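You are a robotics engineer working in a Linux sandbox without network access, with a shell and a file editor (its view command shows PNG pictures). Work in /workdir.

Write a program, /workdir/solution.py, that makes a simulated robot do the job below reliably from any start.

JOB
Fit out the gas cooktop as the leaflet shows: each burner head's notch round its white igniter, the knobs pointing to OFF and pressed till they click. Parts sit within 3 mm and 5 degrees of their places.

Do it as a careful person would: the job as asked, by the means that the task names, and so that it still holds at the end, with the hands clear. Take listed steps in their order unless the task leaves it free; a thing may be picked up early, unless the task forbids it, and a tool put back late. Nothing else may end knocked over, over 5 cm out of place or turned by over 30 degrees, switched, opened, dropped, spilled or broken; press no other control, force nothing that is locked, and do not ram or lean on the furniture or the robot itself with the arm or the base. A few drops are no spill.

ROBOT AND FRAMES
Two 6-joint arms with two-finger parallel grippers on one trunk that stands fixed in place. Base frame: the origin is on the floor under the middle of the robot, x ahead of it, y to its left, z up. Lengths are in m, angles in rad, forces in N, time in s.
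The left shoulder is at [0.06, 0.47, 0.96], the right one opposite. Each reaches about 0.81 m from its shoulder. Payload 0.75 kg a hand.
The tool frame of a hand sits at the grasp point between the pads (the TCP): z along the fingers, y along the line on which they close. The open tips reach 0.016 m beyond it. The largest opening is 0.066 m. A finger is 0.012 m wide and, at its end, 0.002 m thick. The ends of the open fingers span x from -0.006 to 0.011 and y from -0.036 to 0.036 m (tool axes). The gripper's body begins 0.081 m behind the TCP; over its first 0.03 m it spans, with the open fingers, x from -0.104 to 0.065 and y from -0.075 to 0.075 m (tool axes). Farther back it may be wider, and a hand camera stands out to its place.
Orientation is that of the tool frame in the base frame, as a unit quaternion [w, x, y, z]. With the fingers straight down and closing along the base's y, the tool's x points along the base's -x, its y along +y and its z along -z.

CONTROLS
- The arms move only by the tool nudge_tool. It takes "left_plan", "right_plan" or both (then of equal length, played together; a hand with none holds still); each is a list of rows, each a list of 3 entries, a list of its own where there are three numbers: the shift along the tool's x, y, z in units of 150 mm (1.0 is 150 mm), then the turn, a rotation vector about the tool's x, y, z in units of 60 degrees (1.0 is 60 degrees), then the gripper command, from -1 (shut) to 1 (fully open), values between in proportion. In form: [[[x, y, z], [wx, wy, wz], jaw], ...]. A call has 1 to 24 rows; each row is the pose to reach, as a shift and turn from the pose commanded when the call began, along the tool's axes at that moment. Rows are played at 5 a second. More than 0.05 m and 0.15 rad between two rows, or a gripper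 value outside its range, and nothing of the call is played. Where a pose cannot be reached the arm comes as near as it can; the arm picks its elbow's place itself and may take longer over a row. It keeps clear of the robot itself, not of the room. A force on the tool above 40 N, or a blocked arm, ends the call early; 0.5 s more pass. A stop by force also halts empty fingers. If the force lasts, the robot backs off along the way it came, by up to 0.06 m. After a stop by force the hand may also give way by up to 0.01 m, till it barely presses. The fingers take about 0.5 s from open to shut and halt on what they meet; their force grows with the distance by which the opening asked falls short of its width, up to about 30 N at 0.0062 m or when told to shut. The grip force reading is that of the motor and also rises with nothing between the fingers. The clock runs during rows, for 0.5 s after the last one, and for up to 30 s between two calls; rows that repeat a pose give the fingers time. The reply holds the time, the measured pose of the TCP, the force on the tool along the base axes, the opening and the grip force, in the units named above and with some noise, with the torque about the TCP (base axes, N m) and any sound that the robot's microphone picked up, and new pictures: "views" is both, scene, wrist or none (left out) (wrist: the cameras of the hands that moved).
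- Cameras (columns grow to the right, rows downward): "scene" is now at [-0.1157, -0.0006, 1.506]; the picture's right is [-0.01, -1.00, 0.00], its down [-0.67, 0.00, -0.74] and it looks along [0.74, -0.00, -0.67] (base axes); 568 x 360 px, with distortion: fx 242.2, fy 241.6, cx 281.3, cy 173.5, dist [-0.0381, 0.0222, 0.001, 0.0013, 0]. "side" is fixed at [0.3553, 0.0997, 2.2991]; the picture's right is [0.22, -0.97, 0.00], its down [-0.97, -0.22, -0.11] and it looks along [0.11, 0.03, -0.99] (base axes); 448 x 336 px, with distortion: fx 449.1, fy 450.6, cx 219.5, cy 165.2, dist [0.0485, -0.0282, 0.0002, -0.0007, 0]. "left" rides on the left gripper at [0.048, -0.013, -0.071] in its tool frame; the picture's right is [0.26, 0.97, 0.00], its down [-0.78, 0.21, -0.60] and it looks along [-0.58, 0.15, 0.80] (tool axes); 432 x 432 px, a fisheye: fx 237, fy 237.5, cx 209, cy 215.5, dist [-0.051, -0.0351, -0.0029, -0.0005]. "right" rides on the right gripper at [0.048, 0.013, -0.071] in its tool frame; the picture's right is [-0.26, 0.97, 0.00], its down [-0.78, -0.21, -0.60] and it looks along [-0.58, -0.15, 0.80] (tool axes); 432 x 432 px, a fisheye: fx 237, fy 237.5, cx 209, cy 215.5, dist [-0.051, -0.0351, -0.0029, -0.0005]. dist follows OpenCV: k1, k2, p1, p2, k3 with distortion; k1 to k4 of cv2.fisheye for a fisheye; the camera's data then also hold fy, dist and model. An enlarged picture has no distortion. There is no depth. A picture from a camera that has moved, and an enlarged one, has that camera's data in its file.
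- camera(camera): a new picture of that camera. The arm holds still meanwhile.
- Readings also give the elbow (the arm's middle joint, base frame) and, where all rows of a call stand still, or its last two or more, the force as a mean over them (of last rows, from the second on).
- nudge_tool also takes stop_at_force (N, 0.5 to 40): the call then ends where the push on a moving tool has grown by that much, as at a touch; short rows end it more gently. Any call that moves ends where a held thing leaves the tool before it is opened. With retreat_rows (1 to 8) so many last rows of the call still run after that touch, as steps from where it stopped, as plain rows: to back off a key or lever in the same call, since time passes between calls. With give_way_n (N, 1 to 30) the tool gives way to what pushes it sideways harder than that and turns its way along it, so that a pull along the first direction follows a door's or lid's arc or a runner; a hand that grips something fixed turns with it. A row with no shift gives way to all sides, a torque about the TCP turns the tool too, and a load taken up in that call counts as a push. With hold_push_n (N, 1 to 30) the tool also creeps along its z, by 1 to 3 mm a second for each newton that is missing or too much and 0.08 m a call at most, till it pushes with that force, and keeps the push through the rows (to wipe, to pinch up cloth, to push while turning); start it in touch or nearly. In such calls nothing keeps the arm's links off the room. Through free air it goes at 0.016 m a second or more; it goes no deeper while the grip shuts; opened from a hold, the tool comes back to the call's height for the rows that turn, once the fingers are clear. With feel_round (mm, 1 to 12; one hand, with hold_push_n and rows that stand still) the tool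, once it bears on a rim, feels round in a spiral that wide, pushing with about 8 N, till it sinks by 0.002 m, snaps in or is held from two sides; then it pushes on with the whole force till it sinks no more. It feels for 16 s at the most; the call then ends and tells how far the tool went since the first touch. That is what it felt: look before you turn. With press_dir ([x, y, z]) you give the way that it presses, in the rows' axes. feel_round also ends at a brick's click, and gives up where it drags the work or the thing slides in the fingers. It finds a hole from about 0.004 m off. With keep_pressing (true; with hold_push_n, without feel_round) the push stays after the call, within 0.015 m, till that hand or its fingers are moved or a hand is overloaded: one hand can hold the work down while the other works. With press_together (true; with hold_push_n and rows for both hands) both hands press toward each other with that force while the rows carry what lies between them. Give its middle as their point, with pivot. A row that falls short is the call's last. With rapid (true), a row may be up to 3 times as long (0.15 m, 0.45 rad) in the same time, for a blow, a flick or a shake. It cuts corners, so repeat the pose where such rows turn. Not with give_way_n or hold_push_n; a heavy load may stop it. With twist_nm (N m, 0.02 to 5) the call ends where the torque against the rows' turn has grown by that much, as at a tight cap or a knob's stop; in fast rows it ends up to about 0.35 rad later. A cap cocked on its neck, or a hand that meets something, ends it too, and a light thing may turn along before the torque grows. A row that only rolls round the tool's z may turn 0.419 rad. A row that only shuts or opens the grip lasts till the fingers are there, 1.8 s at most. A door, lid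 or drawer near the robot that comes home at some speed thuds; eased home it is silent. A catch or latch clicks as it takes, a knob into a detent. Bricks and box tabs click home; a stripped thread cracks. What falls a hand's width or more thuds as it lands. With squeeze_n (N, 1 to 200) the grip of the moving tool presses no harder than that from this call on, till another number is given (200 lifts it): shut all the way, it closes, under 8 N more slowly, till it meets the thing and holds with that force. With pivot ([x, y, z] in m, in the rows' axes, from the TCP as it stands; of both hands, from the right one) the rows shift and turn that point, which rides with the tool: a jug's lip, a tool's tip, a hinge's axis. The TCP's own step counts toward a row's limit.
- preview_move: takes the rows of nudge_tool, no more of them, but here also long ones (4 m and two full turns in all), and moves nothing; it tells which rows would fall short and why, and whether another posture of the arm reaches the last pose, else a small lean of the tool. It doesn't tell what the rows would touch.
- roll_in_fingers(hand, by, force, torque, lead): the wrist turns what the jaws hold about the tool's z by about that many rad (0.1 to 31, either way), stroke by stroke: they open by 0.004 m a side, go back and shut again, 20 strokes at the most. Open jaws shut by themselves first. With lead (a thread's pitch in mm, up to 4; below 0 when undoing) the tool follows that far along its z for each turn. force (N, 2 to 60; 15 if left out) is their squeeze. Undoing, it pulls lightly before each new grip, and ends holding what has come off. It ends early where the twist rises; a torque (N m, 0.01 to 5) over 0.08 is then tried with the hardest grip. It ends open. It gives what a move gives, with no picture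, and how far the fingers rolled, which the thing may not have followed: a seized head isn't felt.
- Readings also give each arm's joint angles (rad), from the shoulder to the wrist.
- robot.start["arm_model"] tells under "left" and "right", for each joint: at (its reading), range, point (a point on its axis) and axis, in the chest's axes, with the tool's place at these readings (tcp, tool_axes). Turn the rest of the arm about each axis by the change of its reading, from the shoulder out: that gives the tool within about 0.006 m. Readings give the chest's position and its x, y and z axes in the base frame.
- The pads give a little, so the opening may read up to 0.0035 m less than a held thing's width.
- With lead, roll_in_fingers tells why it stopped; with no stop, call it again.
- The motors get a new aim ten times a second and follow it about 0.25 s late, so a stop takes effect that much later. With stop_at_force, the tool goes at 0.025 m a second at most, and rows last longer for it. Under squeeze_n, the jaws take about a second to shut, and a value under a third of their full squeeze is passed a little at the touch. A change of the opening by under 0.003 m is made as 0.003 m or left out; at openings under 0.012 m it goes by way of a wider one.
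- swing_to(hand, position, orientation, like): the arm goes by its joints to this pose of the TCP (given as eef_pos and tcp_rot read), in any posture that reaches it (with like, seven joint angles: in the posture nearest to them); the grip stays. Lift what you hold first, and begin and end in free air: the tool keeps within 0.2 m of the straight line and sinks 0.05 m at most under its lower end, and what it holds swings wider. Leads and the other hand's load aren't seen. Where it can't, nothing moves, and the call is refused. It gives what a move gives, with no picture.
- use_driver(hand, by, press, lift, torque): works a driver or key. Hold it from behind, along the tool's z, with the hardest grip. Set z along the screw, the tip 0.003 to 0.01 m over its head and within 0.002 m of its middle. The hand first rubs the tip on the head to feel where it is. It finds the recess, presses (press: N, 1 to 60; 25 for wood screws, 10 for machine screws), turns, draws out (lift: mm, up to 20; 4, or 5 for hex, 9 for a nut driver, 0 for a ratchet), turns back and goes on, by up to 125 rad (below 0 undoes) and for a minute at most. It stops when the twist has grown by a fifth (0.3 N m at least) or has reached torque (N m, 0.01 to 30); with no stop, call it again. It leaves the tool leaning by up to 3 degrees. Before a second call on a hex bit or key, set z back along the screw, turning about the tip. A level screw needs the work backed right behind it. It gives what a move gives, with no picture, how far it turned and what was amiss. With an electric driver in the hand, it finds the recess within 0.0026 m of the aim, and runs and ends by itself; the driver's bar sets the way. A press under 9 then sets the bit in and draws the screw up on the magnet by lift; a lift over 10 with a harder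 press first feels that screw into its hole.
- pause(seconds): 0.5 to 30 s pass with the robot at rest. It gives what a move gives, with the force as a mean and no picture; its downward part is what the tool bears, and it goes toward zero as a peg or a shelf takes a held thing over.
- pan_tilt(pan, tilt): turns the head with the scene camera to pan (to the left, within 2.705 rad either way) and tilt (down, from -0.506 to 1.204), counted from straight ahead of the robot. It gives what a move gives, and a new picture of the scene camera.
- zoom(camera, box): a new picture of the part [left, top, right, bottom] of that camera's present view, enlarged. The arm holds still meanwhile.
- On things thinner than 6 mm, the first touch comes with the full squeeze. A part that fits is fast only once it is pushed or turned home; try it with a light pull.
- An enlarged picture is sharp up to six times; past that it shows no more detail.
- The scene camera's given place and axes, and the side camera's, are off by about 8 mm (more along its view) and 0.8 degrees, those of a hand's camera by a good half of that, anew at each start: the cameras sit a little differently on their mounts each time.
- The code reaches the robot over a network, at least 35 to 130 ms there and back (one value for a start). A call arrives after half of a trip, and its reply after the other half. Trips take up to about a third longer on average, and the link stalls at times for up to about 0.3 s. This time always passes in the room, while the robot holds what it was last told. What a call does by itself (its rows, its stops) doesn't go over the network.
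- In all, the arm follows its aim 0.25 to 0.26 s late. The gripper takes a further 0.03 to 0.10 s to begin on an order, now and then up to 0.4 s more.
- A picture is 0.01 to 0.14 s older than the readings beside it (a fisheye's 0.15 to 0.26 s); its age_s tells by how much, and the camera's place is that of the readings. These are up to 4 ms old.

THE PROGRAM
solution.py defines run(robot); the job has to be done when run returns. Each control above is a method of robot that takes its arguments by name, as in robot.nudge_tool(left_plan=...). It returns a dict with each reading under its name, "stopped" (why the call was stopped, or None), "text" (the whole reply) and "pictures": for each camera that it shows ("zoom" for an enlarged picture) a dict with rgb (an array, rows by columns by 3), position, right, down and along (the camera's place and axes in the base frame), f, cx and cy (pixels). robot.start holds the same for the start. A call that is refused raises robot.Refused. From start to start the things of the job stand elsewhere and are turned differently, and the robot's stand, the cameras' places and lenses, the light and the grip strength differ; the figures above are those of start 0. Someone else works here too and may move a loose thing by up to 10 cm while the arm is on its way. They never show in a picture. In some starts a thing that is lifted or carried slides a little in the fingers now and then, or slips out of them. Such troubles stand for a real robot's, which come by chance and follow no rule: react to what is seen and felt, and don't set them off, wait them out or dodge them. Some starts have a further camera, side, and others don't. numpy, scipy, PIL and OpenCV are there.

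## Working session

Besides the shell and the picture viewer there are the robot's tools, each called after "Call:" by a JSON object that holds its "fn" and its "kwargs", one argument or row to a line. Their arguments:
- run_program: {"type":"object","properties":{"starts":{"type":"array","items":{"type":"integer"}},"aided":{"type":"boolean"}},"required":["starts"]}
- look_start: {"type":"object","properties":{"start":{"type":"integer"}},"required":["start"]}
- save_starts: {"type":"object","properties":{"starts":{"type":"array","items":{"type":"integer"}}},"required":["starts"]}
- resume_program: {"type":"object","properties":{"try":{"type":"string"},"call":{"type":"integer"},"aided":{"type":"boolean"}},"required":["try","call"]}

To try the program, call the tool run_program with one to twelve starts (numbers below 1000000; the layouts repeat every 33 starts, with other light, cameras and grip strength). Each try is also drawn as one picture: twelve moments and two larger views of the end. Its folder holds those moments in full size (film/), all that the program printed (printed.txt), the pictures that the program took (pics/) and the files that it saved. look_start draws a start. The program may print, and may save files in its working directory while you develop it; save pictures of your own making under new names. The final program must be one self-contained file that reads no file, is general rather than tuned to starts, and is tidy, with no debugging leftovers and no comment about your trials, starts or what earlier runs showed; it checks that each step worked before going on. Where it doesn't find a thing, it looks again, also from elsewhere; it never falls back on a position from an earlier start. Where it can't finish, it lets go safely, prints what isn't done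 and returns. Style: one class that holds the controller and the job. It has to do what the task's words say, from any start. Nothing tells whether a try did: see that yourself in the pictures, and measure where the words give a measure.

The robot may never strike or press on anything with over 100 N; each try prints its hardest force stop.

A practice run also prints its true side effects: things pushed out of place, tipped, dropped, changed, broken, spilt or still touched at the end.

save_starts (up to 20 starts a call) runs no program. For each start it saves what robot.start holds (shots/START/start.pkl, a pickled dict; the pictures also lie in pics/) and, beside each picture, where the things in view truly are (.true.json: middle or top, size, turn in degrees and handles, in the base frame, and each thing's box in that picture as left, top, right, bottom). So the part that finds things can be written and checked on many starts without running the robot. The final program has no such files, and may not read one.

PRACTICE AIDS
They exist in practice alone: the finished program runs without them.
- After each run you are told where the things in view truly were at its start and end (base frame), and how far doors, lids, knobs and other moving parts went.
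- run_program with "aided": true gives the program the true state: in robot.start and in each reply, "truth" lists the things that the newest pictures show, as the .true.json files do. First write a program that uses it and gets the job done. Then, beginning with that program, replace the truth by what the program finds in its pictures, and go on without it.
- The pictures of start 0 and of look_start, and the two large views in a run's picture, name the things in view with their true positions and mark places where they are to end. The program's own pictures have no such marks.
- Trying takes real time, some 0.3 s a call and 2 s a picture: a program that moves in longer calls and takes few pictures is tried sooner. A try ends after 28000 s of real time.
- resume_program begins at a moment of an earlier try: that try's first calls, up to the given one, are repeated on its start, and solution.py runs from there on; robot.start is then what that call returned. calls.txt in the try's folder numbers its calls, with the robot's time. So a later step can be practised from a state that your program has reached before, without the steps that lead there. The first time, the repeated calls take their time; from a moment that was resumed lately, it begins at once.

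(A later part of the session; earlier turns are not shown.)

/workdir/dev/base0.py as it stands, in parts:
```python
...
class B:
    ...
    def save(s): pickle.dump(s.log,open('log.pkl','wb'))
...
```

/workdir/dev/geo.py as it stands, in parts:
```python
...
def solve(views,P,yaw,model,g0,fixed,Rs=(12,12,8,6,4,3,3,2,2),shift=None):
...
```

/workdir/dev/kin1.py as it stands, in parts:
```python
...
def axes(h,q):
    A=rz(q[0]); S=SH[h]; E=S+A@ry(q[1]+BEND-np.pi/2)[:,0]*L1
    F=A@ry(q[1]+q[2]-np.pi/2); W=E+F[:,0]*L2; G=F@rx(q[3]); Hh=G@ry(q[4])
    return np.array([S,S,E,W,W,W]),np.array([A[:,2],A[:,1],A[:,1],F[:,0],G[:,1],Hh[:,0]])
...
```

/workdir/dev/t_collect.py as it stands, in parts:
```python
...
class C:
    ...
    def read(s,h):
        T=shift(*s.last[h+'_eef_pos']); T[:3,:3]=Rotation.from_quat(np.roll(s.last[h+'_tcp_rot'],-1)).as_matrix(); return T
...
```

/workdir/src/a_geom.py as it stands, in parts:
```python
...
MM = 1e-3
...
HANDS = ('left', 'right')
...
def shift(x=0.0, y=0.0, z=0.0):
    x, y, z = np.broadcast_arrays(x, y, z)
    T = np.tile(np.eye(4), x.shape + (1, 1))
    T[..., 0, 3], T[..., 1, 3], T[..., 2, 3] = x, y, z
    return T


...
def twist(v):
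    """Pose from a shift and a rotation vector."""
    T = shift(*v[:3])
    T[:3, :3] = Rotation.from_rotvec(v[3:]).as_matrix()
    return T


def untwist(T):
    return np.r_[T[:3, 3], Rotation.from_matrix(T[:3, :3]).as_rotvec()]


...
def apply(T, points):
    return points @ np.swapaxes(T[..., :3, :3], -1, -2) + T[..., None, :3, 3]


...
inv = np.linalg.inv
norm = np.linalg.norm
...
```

View /workdir/pics/m.png

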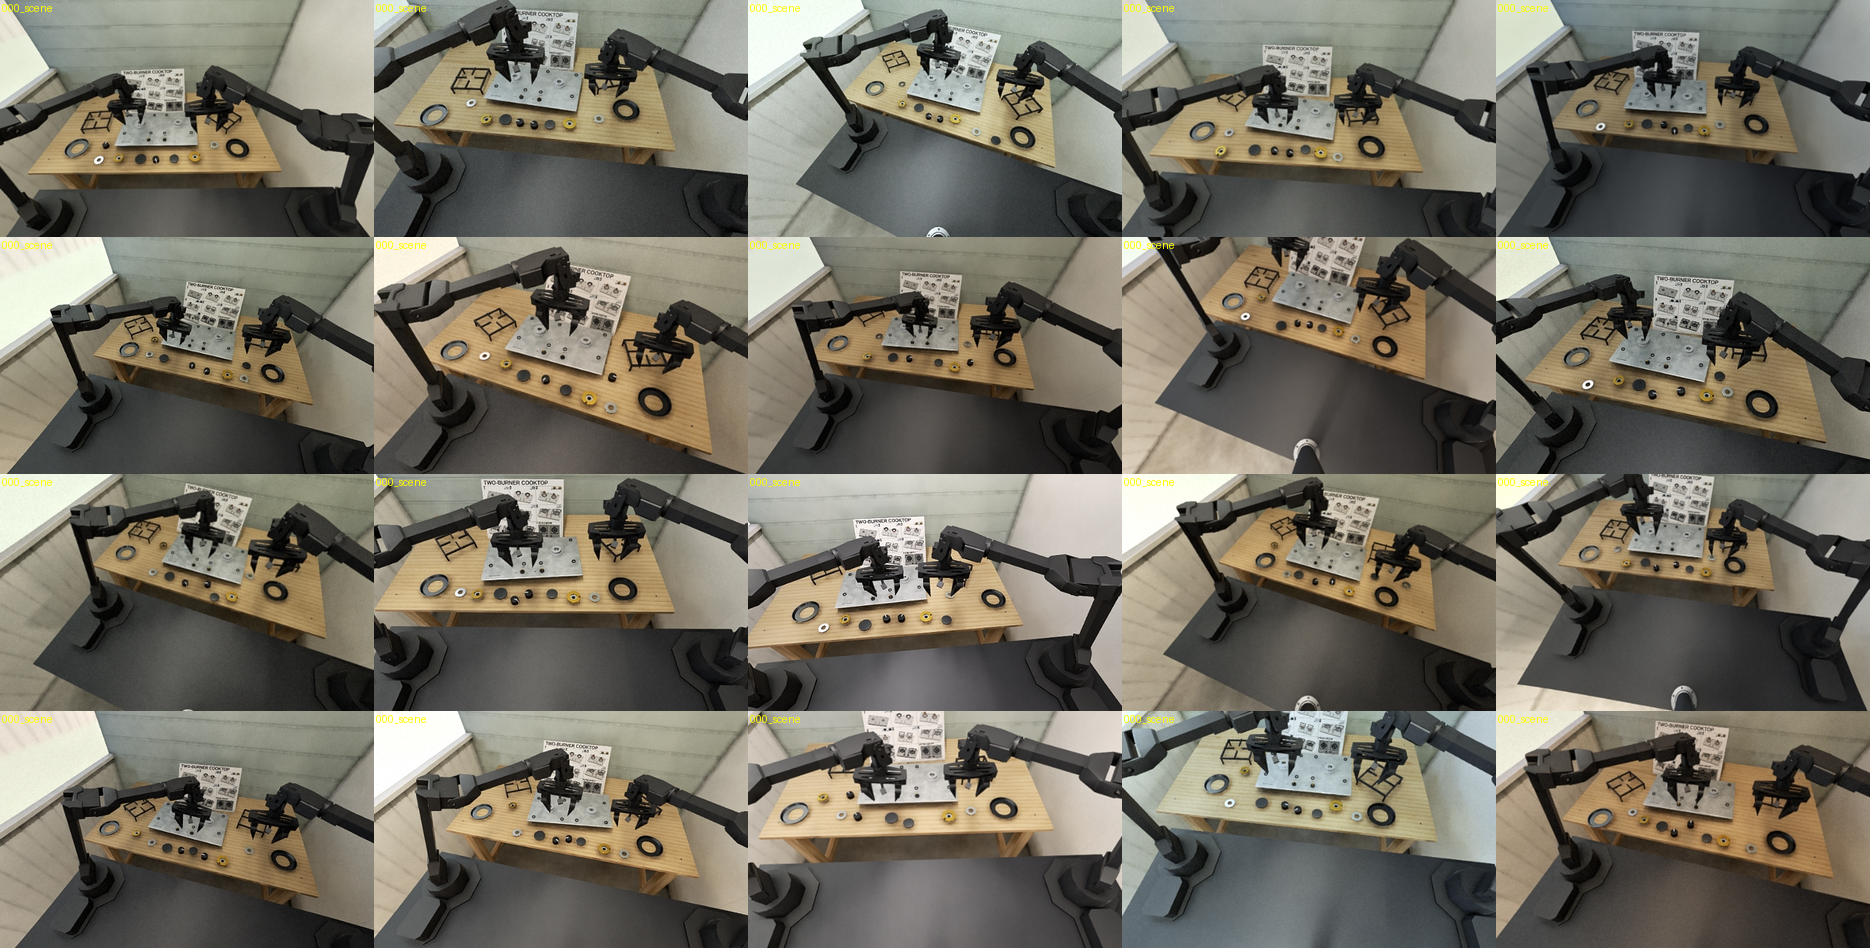

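```bash
cd /workdir; cat > dev/ld.py <<'E'
import pickle,sys,glob,PIL.Image as I
for f in sorted(glob.glob('/workdir/src/[a-c]_*.py')): exec(open(f).read())
np.set_printoptions(precision=2, suppress=True, linewidth=200)
def camT(c):
    u,_,v=np.linalg.svd(np.array([c['right'],c['down'],c['along']]).T); T=shift(*c['position']); T[:3,:3]=u@v; return T
def show(ims,cols,name='m'):
    h=max(i.shape[0] for i in ims); w=max(i.shape[1] for i in ims); W=np.zeros((h*((len(ims)+cols-1)//cols),w*cols,3),np.uint8)
    for k,i in enumerate(ims): W[k//cols*h:k//cols*h+i.shape[0],k%cols*w:k%cols*w+i.shape[1]]=i if i.ndim==3 else i[...,None]
    I.fromarray(W).save(f'/workdir/pics/{name}.png')
DATA=lambda s: pickle.load(open(f'/workdir/runs/011_start{s}/log.pkl','rb'))
E
python3 - <<'E'
exec(open('/workdir/dev/ld.py').read())
ims=[]
for s in (0,3,5,6,12,16):
    th,L=DATA(s)
    for h in HANDS:
        l=[l for l in L if l['tag']=='cal' and l['h']==h][0]; M=inv(l['read'])@camT(l['pic']); c=l['pic']
        print(s,h,M[:3,3]*1e3,M[:3,2],M[:3,0],c['f'],c['cx'],c['cy'],c['rgb'].shape)
        if h=='left' or s in(0,3): ims.append(c['rgb'])
show(ims,4)
E
```

```text
0 left [ 47.74 -11.71 -70.76] [-0.58  0.15  0.8 ] [0.26 0.97 0.  ] 237.0 209.0 215.5 (432, 432, 3)
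0 right [ 48.4   12.17 -70.6 ] [-0.58 -0.15  0.8 ] [-0.26  0.97  0.  ] 237.0 209.0 215.5 (432, 432, 3)
3 left [ 47.18 -13.63 -70.72] [-0.58  0.15  0.8 ] [0.26 0.97 0.  ] 237.0 209.0 215.5 (432, 432, 3)
3 right [ 47.38  13.38 -70.38] [-0.58 -0.15  0.8 ] [-0.25  0.97 -0.  ] 237.0 209.0 215.5 (432, 432, 3)
5 left [ 48.69 -11.75 -70.84] [-0.58  0.15  0.8 ] [ 0.25  0.97 -0.  ] 237.0 209.0 215.5 (432, 432, 3)
5 right [ 48.24  11.82 -70.31] [-0.58 -0.15  0.8 ] [-0.26  0.97 -0.  ] 237.0 209.0 215.5 (432, 432, 3)
6 left [ 46.76 -11.97 -69.86] [-0.58  0.15  0.8 ] [ 0.25  0.97 -0.  ] 237.0 209.0 215.5 (432, 432, 3)
6 right [ 48.71  13.25 -70.35] [-0.58 -0.15  0.8 ] [-0.26  0.97  0.  ] 237.0 209.0 215.5 (432, 432, 3)
12 left [ 47.91 -13.71 -70.31] [-0.58  0.15  0.8 ] [ 0.26  0.97 -0.  ] 237.0 209.0 215.5 (432, 432, 3)
12 right [ 46.71  12.42 -70.48] [-0.58 -0.15  0.8 ] [-0.26  0.97  0.  ] 237.0 209.0 215.5 (432, 432, 3)
16 left [ 51.81 -13.51 -69.2 ] [-0.57  0.15  0.8 ] [ 0.25  0.97 -0.  ] 237.0 209.0 215.5 (432, 432, 3)
16 right [ 47.45  11.92 -70.49] [-0.58 -0.15  0.8 ] [-0.26  0.97  0.  ] 237.0 209.0 215.5 (432, 432, 3)
```

View /workdir/pics/m.png

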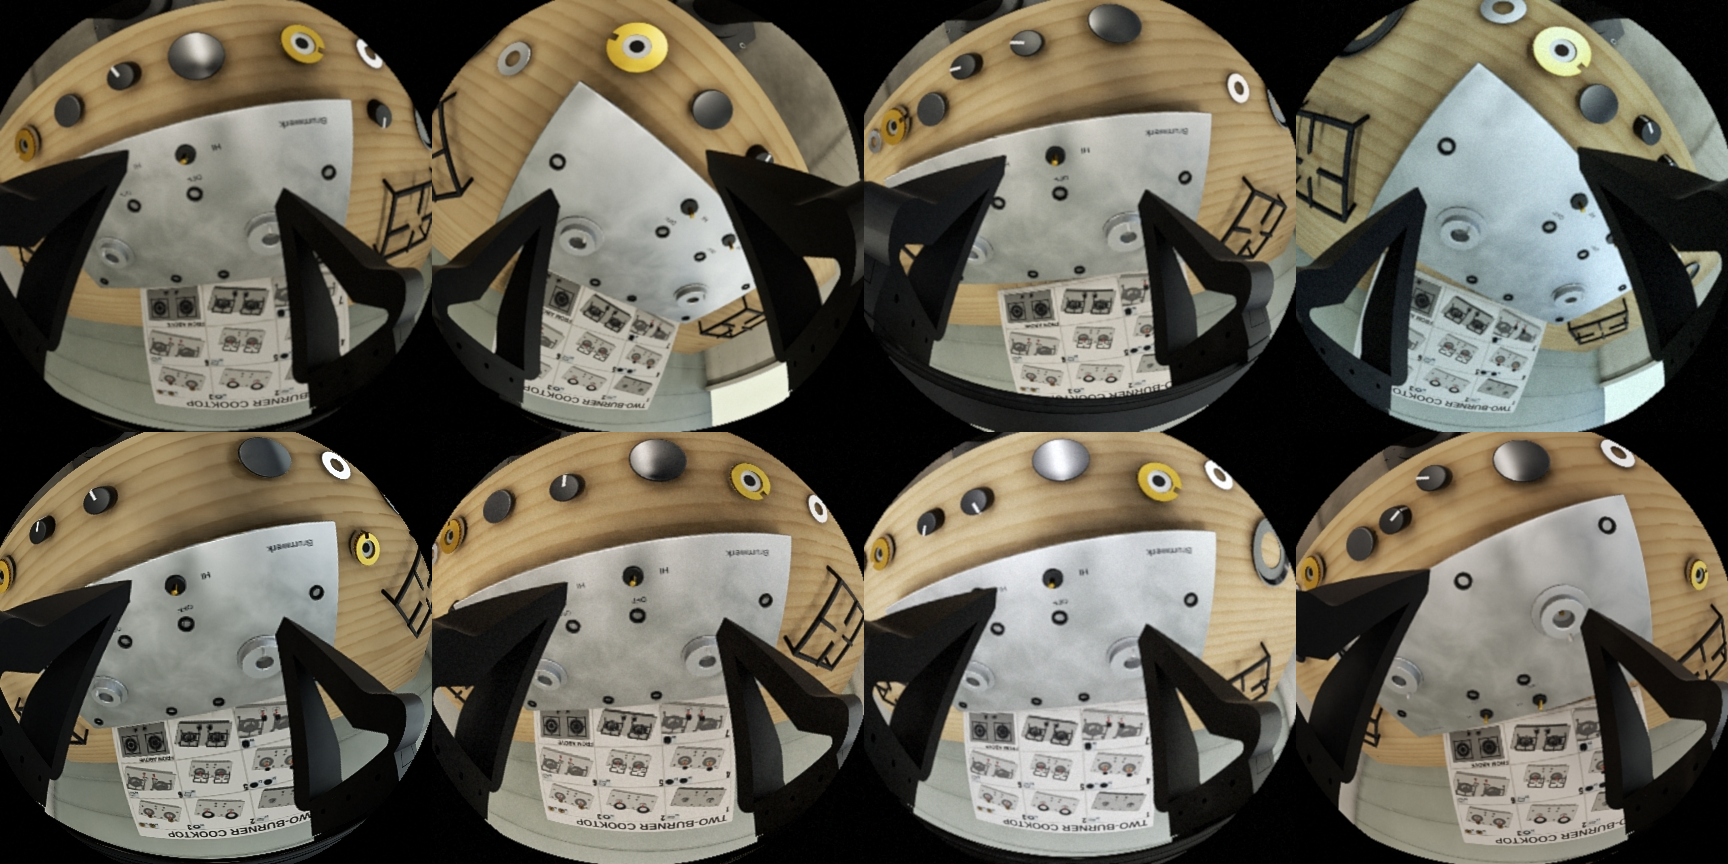

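```bash
cd /workdir; cat > src/b_vision.py <<'E'


# ---------------------------------------------------------------- shapes
# A solid is an upright tube or box. An edge sample is a point, a tangent and a flag for black material,
# of which only the outline can be seen.

def tube(inner, outer, low, high, x=0.0, y=0.0):
    return np.r_[0, np.array([x, y, inner, outer, low, high]) * MM]


def box(half_x, half_y, low, high, x=0.0, y=0.0):
    return np.r_[1, np.array([x, y, half_x, half_y, low, high]) * MM]


def circle(radius, z, x=0.0, y=0.0, count=48, skip=0.0, black=False):
    a = skip + (np.arange(count) + 0.5) * (2 * np.pi - 2 * skip) / count
    points = np.c_[x + radius * np.cos(a), y + radius * np.sin(a), np.full(count, z)] * MM
    return np.c_[points, -np.sin(a), np.cos(a), np.zeros(count), np.full(count, black)]


def line(start, end, count, black=False):
    start, end = np.array(start) * MM, np.array(end) * MM
    points = start + (end - start) * (np.arange(count)[:, None] + 0.5) / count
    return np.c_[points, np.tile(np.r_[(end - start) / norm(end - start), black], (count, 1))]


def black_edges(solid, count):
    """Rims of a black tube, or the long edges of a black box."""
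    x, y, a, b, low, high = solid[1:] / MM
    if not solid[0]:
        return np.vstack([circle(r, z, x, y, count, black=True) for r in (a, b) if r for z in (low, high)])
    along, across = (np.array([a, 0, 0]), np.array([0, b, 0]))[::1 if a > b else -1]
    middles = [np.array([x, y, z]) + side * across for side in (-1, 1) for z in (low, high)]
    return np.vstack([line(m - along, m + along, count, True) for m in middles])


def first_hit(solids, origin, rays):
    """Multiple of each ray at which it first meets one of the solids."""
    rays = np.where(np.abs(rays) < 1e-9, 1e-9, rays)
    square = rays[:, 0] ** 2 + rays[:, 1] ** 2

    def slab(axis, low, high):
        a, b = (low - origin[axis]) / rays[:, axis], (high - origin[axis]) / rays[:, axis]
        return np.minimum(a, b), np.maximum(a, b)

    def cylinder(x, y, radius):
        middle = ((x - origin[0]) * rays[:, 0] + (y - origin[1]) * rays[:, 1]) / square
        half = middle ** 2 - ((origin[0] - x) ** 2 + (origin[1] - y) ** 2 - radius ** 2) / square
        root = np.sqrt(np.maximum(half, 0))
        return np.where(half > 0, middle - root, np.inf), np.where(half > 0, middle + root, -np.inf)

    nearest = np.full(len(rays), np.inf)
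    for is_box, x, y, a, b, low, high in solids:
        enter, leave = slab(2, low, high)
        for lo, hi in [slab(0, x - a, x + a), slab(1, y - b, y + b)] if is_box else [cylinder(x, y, b)]:
            enter, leave = np.maximum(enter, lo), np.minimum(leave, hi)
        if a and not is_box:
            lo, hi = cylinder(x, y, a)
            enter = np.where((enter > lo) & (enter < hi), hi, enter)
        nearest = np.where((enter < leave) & (enter > 0), np.minimum(nearest, enter), nearest)
    return nearest


# ---------------------------------------------------------------- pictures

def camera_pose(picture):
    u, _, v = np.linalg.svd(np.array([picture['right'], picture['down'], picture['along']]).T)
    T = shift(*picture['position'])
    T[:3, :3] = u @ v
    return T


def make_view(picture, pose):
    rgb = np.asarray(picture['rgb'], np.float32)
    view = Record(pose=pose, focal=np.array([picture['f'], picture.get('fy', picture['f'])]),
                  centre=np.array([picture['cx'], picture['cy']]),
                  fisheye=picture['dist'] if picture.get('model') == 'fisheye' else None,
                  image=cv2.GaussianBlur(rgb, (0, 0), 0.6), valid=np.zeros(rgb.shape[:2], np.uint8))
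    view.log = np.log(cv2.GaussianBlur(rgb, (0, 0), 0.9) + 25)
    view.valid[4:-4, 4:-4] = 1
    if view.fisheye is not None:
        rows, columns = np.indices(view.valid.shape)
        view.valid[np.hypot(columns - view.centre[0], rows - view.centre[1]) > 0.92 * view.focal[0]] = 0
    return view


def project(view, points):
    X = (points - view.pose[:3, 3]) @ view.pose[:3, :3]
    if view.fisheye is None:
        return X[..., :2] / np.maximum(X[..., 2:], 1e-3) * view.focal + view.centre
    radius = np.maximum(norm(X[..., :2], axis=-1, keepdims=True), 1e-9)
    angle = np.arctan2(radius, X[..., 2:])
    bent = angle * np.polyval(np.r_[view.fisheye[::-1], 1], np.minimum(angle, 1.2) ** 2)
    return X[..., :2] / radius * bent * view.focal + view.centre


def sample(image, pixels):
    """Nearest pixels of an image; places outside it take its border."""
    columns = np.clip(pixels[..., 0] + 0.5, 0, image.shape[1] - 1).astype(np.int32)
    rows = np.clip(pixels[..., 1] + 0.5, 0, image.shape[0] - 1).astype(np.int32)
    return image[rows, columns]


def image_normals(view, points, tangents):
    pixels = project(view, points)
    along = project(view, points + 1e-4 * tangents) - pixels
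    return pixels, along[:, ::-1] * [-1, 1] / np.maximum(norm(along, axis=1, keepdims=True), 1e-9)


def visible_edges(view, shape, T, others=(), edges=None):
    """Edge samples of a shape at pose T that the view can show, each with the sign of the brightness step
    along its normal (0 if unknown). Others are pairs of solids and pose that may stand in the way."""
    edges = shape.edges if edges is None else edges
    points, tangents = apply(T, edges[:, :3]), edges[:, 3:6] @ T[:3, :3].T
    pixels, normals = image_normals(view, points, tangents)
    keep = sample(view.valid, pixels) > 0
    edges, points, tangents, pixels, normals = (a[keep] for a in (edges, points, tangents, pixels, normals))
    eye = view.pose[:3, 3]
    side = np.cross(points - eye, tangents)
    side /= np.maximum(norm(side, axis=1, keepdims=True), 1e-12)
    gain = ((project(view, points + 1e-4 * side) - pixels) * normals).sum(1, keepdims=True) / 1e-4
    side /= np.where(np.abs(gain) < 1e-6, 1e-6, gain)

    def hits(solids, pose, offsets):
        rays = np.vstack([points - eye + k * side for k in offsets]) @ pose[:3, :3]
        return first_hit(solids, (eye - pose[:3, 3]) @ pose[:3, :3], rays).reshape(len(offsets), -1)

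    keep = hits(shape.solids, T, (-0.2, 0.2)).max(0) > 0.995
    for solids, pose in others:
        keep &= hits(solids, pose, (-2.0, 2.0)).min(0) > 0.985
    far_back, back, front, far_front = hits(shape.black, T, (-1.5, -0.1, 0.1, 1.5)) < 3
    black = edges[:, 6] > 0
    keep &= ~black | ((back != front) & (back == far_back) & (front == far_front))
    return np.c_[edges[:, :6], np.where(black, np.where(back, 1, -1), 0)][keep]


def find_steps(view, pixels, normals, signs, reach):
    """Offset along each normal to the brightness or colour step nearby, and the trust in it."""
    offsets = np.arange(-reach - 1.5, reach + 1.51, 0.5)
    grid = (pixels[:, None] + normals[:, None] * offsets[:, None]).astype(np.float32)
    values = cv2.remap(view.image, grid[..., 0], grid[..., 1], cv2.INTER_CUBIC, borderMode=cv2.BORDER_REPLICATE)
    slope = (values[:, 4:] - values[:, :-4]) / 2
    size = np.where(signs[:, None] * slope.sum(2) < 0, 0, norm(slope, axis=2) / np.sqrt(3))
    before, here, after = size[:, :-2], size[:, 1:-1], size[:, 2:]
    offsets = offsets[3:-3]
    peaks = np.where((here >= before) & (here > after), here, 0)
    best = np.arange(len(pixels)), np.argmax(np.sqrt(peaks) * np.exp(-0.6 * (offsets / reach) ** 2), axis=1)
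    bulge = np.minimum(before[best] - 2 * here[best] + after[best], -1e-6)
    fine = 0.5 * np.clip(0.5 * (before[best] - after[best]) / bulge, -1, 1)
    return offsets[best[1]] + fine, np.clip(peaks[best] / 4 - 1, 0, 1)


def track(view, choose_edges, start, prior, spread, reaches=(6, 4, 3, 2, 2)):
    """Pose at which a shape's edges lie on the picture's. Spread is the prior's uncertainty, along and about the
    shape's axes. Support is the share of edge samples found within a pixel."""
    T, fit = start, Record(pose=start, support=0.0, count=0, weight=np.zeros((6, 6)))
    stiffness = np.diag(1 / np.square(spread))
    for index, reach in enumerate(reaches):
        if index % 2 == 0:
            edges = choose_edges(T)
        if len(edges) < 8:
            return fit
        pixels, normals = image_normals(view, apply(T, edges[:, :3]), edges[:, 3:6] @ T[:3, :3].T)
        offsets, trust = find_steps(view, pixels, normals, edges[:, 6], reach)
        J = np.stack([((project(view, apply(T @ twist(1e-5 * e), edges[:, :3])) - pixels) * normals).sum(1) / 1e-5
                      for e in np.eye(6)], 1)
        drift, change = untwist(inv(prior) @ T), np.zeros(6)
        for scale in np.array([0.6, 0.4, 0.25, 0.25]) * reach:
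            w = trust / (1 + ((offsets - J @ change) / scale) ** 2) ** 2
            w *= 4 / max(1.0, w.sum() / 40)
            weight = J.T @ (J * w[:, None])
            change = np.linalg.solve(weight + stiffness, J.T @ (w * offsets) - stiffness @ drift)
        T = T @ twist(change)
        found = (np.abs(offsets - J @ change) < 1.0) * trust
        fit = Record(pose=T, support=found.mean(), count=found.sum(), weight=weight)
    return fit


def sweep(view, edges, poses, half_width):
    """Mean contrast across the edges, for each of many poses of their shape."""
    edges = edges[np.abs(edges[:, 5]) < 0.5]
    if len(edges) < 4:
        return np.zeros(len(poses))
    edges = edges[np.linspace(0, len(edges) - 1, min(len(edges), 90)).astype(int)]
    across = np.c_[edges[:, 4], -edges[:, 3], np.zeros(len(edges))] * half_width
    scores = []
    for chunk in np.array_split(poses, len(poses) // 2000 + 1):
        a, b = (project(view, apply(chunk, edges[:, :3] + k * across)) for k in (-1, 1))
        step = sample(view.log, a) - sample(view.log, b)
        contrast = np.where(edges[:, 6] == 0, norm(step, axis=2), step.sum(2) * edges[:, 6] / np.sqrt(3))
        scores.append((np.clip(contrast / 0.7, -1, 1) * sample(view.valid, a)).mean(1))
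    return np.concatenate(scores)
E
cat > dev/fing.py <<'E'
exec(open('/workdir/dev/ld.py').read())
L=pickle.load(open('/workdir/runs/006_start0/log.pkl','rb'))
V=[]
for n,r,c in L:
    if 'left_eef_pos' in r and 'left_opening' in r: last=r
    if n in('zoom','cam') and r.get('pictures'):
        k,p=list(r['pictures'].items())[0]
        if k=='scene' or p['rgb'].shape[0]!=432: continue
        T=shift(*last['left_eef_pos']); T[:3,:3]=Rotation.from_quat(np.roll(last['left_tcp_rot'],-1)).as_matrix()
        V.append((k,p,inv(T)@camT(p),last['left_opening']))
V=V[-10:]; print([(v[0],v[3]) for v in V]); M0=V[0][2]; print(M0[:3,3]*1e3)
M0=M0@twist(np.r_[.0024,.0002,.0024,0,0,0])
g0=dict(xa=6,xb=-6,zt=16,t=2,y0=0,ex=14,ey=20,dx=-20,cx=20)
def model(g,o):
    E=[]
    for s in (1,-1):
        y=o*500+g['y0']; A=[g['xa'],s*y,g['zt']]; B=[g['xb'],s*y,g['zt']]; A2=[g['xa'],s*(y+g['t']),g['zt']]
        E+=[line(A2,[g['ex'],s*(y+g['ey']),-20],20),line(A,B,10),line(B,[g['dx'],s*y,-40],30),line(A,A2,2)]
        for e,k in zip(E[-4:],(1,-1,-1,1)): e[:,6]=k*s
    return np.vstack(E)
use=[v for v in V if v[3]>.02]; names=[k for k in g0 if k!='cx']; x=np.zeros(len(names)+6)
def un(x): return {**g0,**{k:g0[k]+x[i] for i,k in enumerate(names)}}, M0@twist(x[-6:]*[1e-3,1e-3,1e-3,.01,.01,.01])
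for R in (30,30,20,12,8,5,3,2,2):
    g,M=un(x); tg=[]
    for k,p,_,o in use:
        v=make_view(p,M); E=model(g,o); u,n=image_normals(v,E[:,:3],E[:,3:6]); off,w=find_steps(v,u,n,-E[:,6],R if k=='zoom' else max(2,R/2.5)); tg.append((v,u+n*off[:,None],n,w*sample(v.valid,u),o))
    def f(x):
        g,M=un(x); r=[]
        for v,t,n,w,o in tg: v.pose=M; r.append(((project(v,model(g,o)[:,:3])-t)*n).sum(1)*w)
        return np.r_[np.concatenate(r),x[:-6]*.01,x[-6:]*[2,.3,1,3,3,3]]
    s=least_squares(f,x,loss='cauchy',f_scale=R/4); x=s.x
print({k:round(float(v),2) for k,v in un(x)[0].items()},x[-6:],np.median(abs(s.fun)),un(x)[1][:3,3]*1e3)
ims=[]
for k,p,_,o in V[:8]:
    v=make_view(p,un(x)[1]); im=p['rgb'].copy()
    for u in project(v,model(un(x)[0],o)[:,:3]): cv2.circle(im,(int(u[0]*16),int(u[1]*16)),14,(255,0,255),-1,cv2.LINE_AA,4)
    ims.append(im)
show(ims,4); pickle.dump((un(x)[1],V),open('/workdir/dev/fing.pkl','wb'))
E
timeout 300 python3 dev/fing.py
```

```text
[('left', 0.066), ('zoom', 0.066), ('left', 0.0499), ('zoom', 0.0499), ('left', 0.0329), ('zoom', 0.0329), ('left', 0.0161), ('zoom', 0.0161), ('left', 0.0), ('zoom', 0.0)]
[ 47.62 -11.94 -71.03]
{'xa': 1.71, 'xb': -8.75, 'zt': 15.37, 't': 1.21, 'y0': 0.92, 'ex': 10.91, 'ey': 11.69, 'dx': -15.71, 'cx': 20.0} [ 0.05  5.88  0.04 -0.   -2.33 -1.07] 0.21128783203470822 [ 42.13  -7.95 -72.7 ]
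```

View /workdir/pics/m.png

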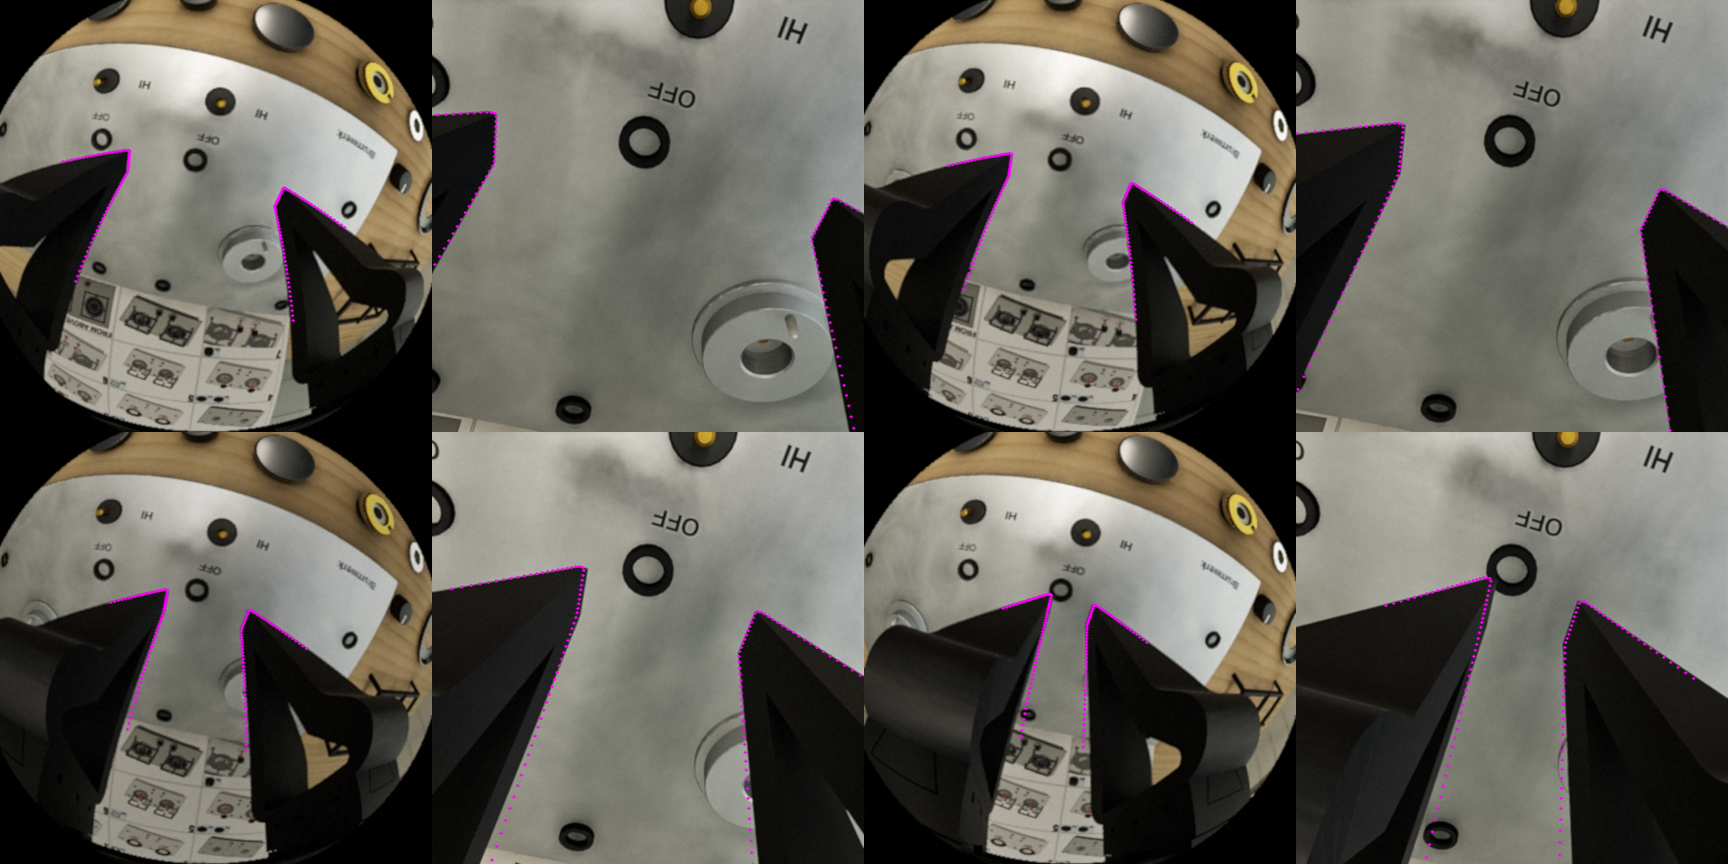

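```bash
cd /workdir; python3 - <<'E'
s=open('dev/fing.py').read()
s=s.replace("g0=dict(xa=6,xb=-6,zt=16,t=2,y0=0,ex=14,ey=20,dx=-20,cx=20)","g0=dict(xa=7,xb=-4,zt=15,t=1.3,y0=0,ex=14,ey=13,dx=-10,dy=2,sc=0,cx=20)")
s=s.replace("[g['dx'],s*y,-40]","[g['dx'],s*(y+g['dy']),-40]").replace("y=o*500+g['y0']","y=o*500*(1+g['sc']/100)+g['y0']").replace("v[3]>.02]","v[3]>.01]").replace("[2,.3,1,3,3,3]","[3,10,10,10,3,3]").replace("(30,30,20,12,8,5,3,2,2)","(30,30,20,20,12,12,8,8,5,5,3,2,2)")
s=s.replace("for k,p,_,o in V[:8]:","for k,p,_,o in [V[i] for i in (0,1,5,7,4,6,8,9)]:")
open('dev/fing.py','w').write(s)
E
timeout 300 python3 dev/fing.py
```

```text
[('left', 0.066), ('zoom', 0.066), ('left', 0.0499), ('zoom', 0.0499), ('left', 0.0329), ('zoom', 0.0329), ('left', 0.0161), ('zoom', 0.0161), ('left', 0.0), ('zoom', 0.0)]
[ 47.62 -11.94 -71.03]
{'xa': 13.86, 'xb': 5.4, 'zt': 3.61, 't': 1.38, 'y0': -0.09, 'ex': 18.48, 'ey': 12.15, 'dx': -10.0, 'dy': 4.31, 'sc': -14.35, 'cx': 20.0} [-0.01 -0.   -0.    0.    0.6  -0.51] 0.203043462219114 [ 46.69  -9.22 -69.22]
```

View /workdir/pics/m.png

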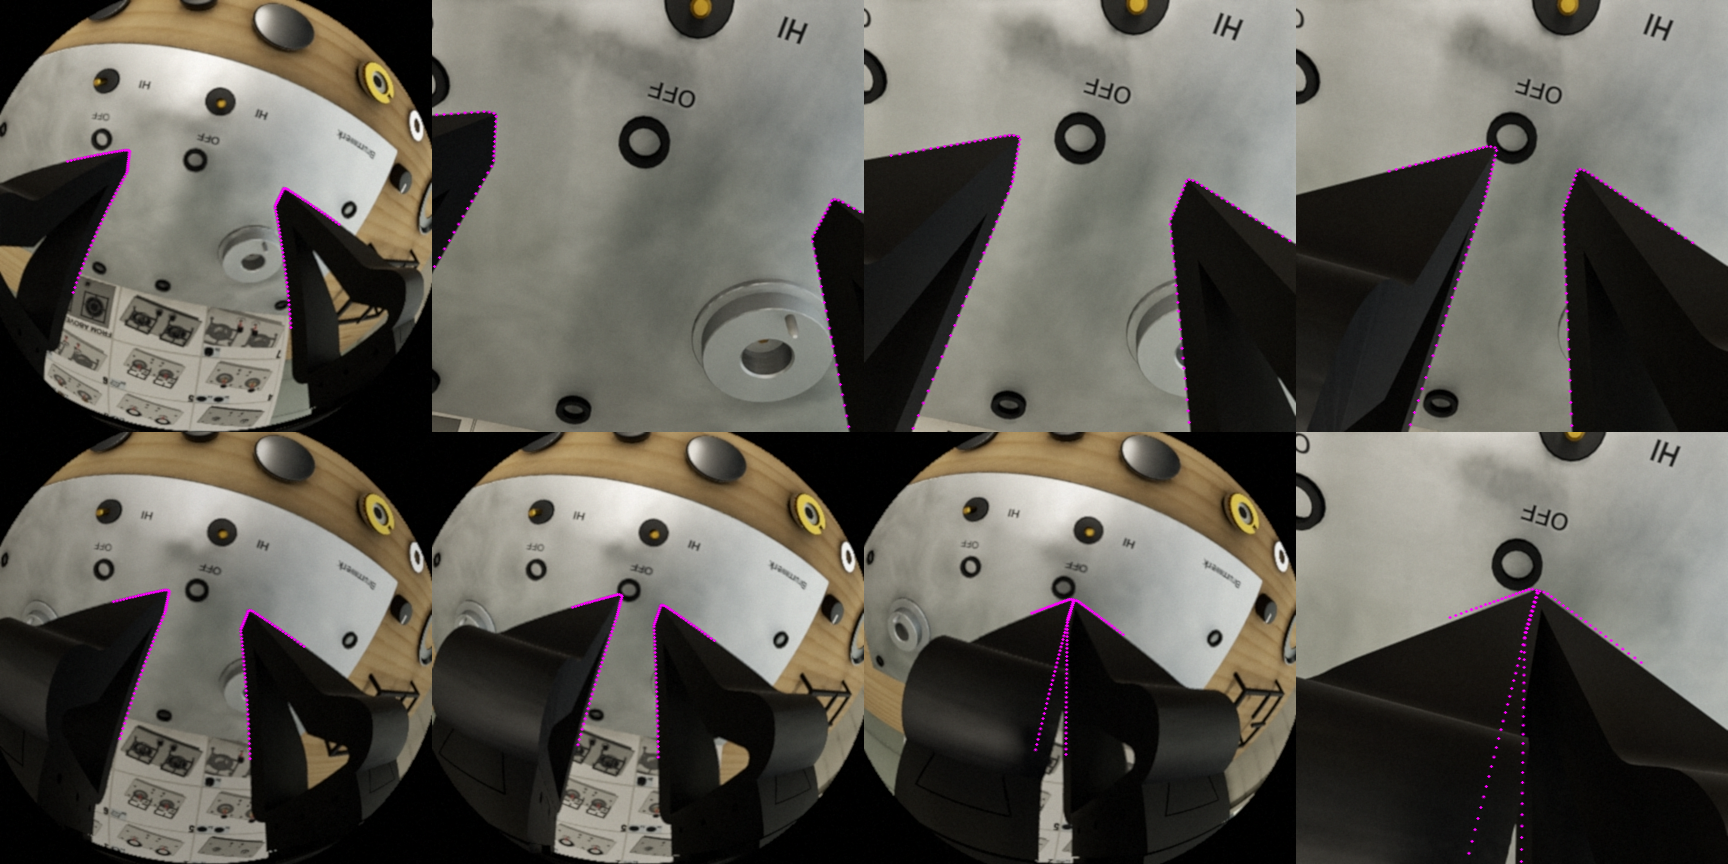

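```bash
cd /workdir; sed -i "s/if k!='cx'\]/if k not in ('cx','sc')]/; s/v\[3\]>.01\]/v[3]>-1]/; s/w\*sample(v.valid,u),o))/w*sample(v.valid,u)*((o>.01)|(np.arange(len(u))%62<20)),o))/" dev/fing.py
cat >> dev/fing.py <<'E'
g=un(x)[0]
HULL=[[(8.4,0,16),(-1.6,0,16),(8.4,1.6,16),(-1.6,1.6,16),(15,17,-28),(-24,5,-50),(10,3,-35),(-20,30,-50)],[(16,3,-30),(16,36,-30),(22,3,-40),(22,36,-40),(20,3,-60),(20,50,-60),(-35,3,-62),(-35,50,-62)]]
ims=[]
for k,p,_,o in [V[i] for i in (0,2,4,6,8,9)]:
    v=make_view(p,un(x)[1]); m=np.zeros((432,432),np.uint8)
    for s in (1,-1):
        for H in HULL:
            P=(np.array(H)*MM+[0,o/2,0])*[1,s,1]; w=np.linspace(0,1,6)[:,None,None,None]; Q=(P[:,None]*w+P[None]*(1-w)).reshape(-1,3)
            cv2.fillConvexPoly(m,cv2.convexHull(project(v,Q).astype(np.int32)),1)
    im=p['rgb'].copy(); im[...,0]=np.where(m,np.minimum(255,im[...,0].astype(int)+90),im[...,0]); ims.append(im)
show(ims,3)
E
timeout 300 python3 dev/fing.py | tail -1
```

```text
{'xa': 7.97, 'xb': -1.91, 'zt': 15.79, 't': 1.57, 'y0': -0.11, 'ex': 15.1, 'ey': 17.61, 'dx': -21.56, 'dy': 5.5, 'sc': 0.0, 'cx': 20.0} [-1.56 -0.   -0.    0.    0.56 -0.53] 0.12000222585908217 [ 46.29 -10.72 -69.22]
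```

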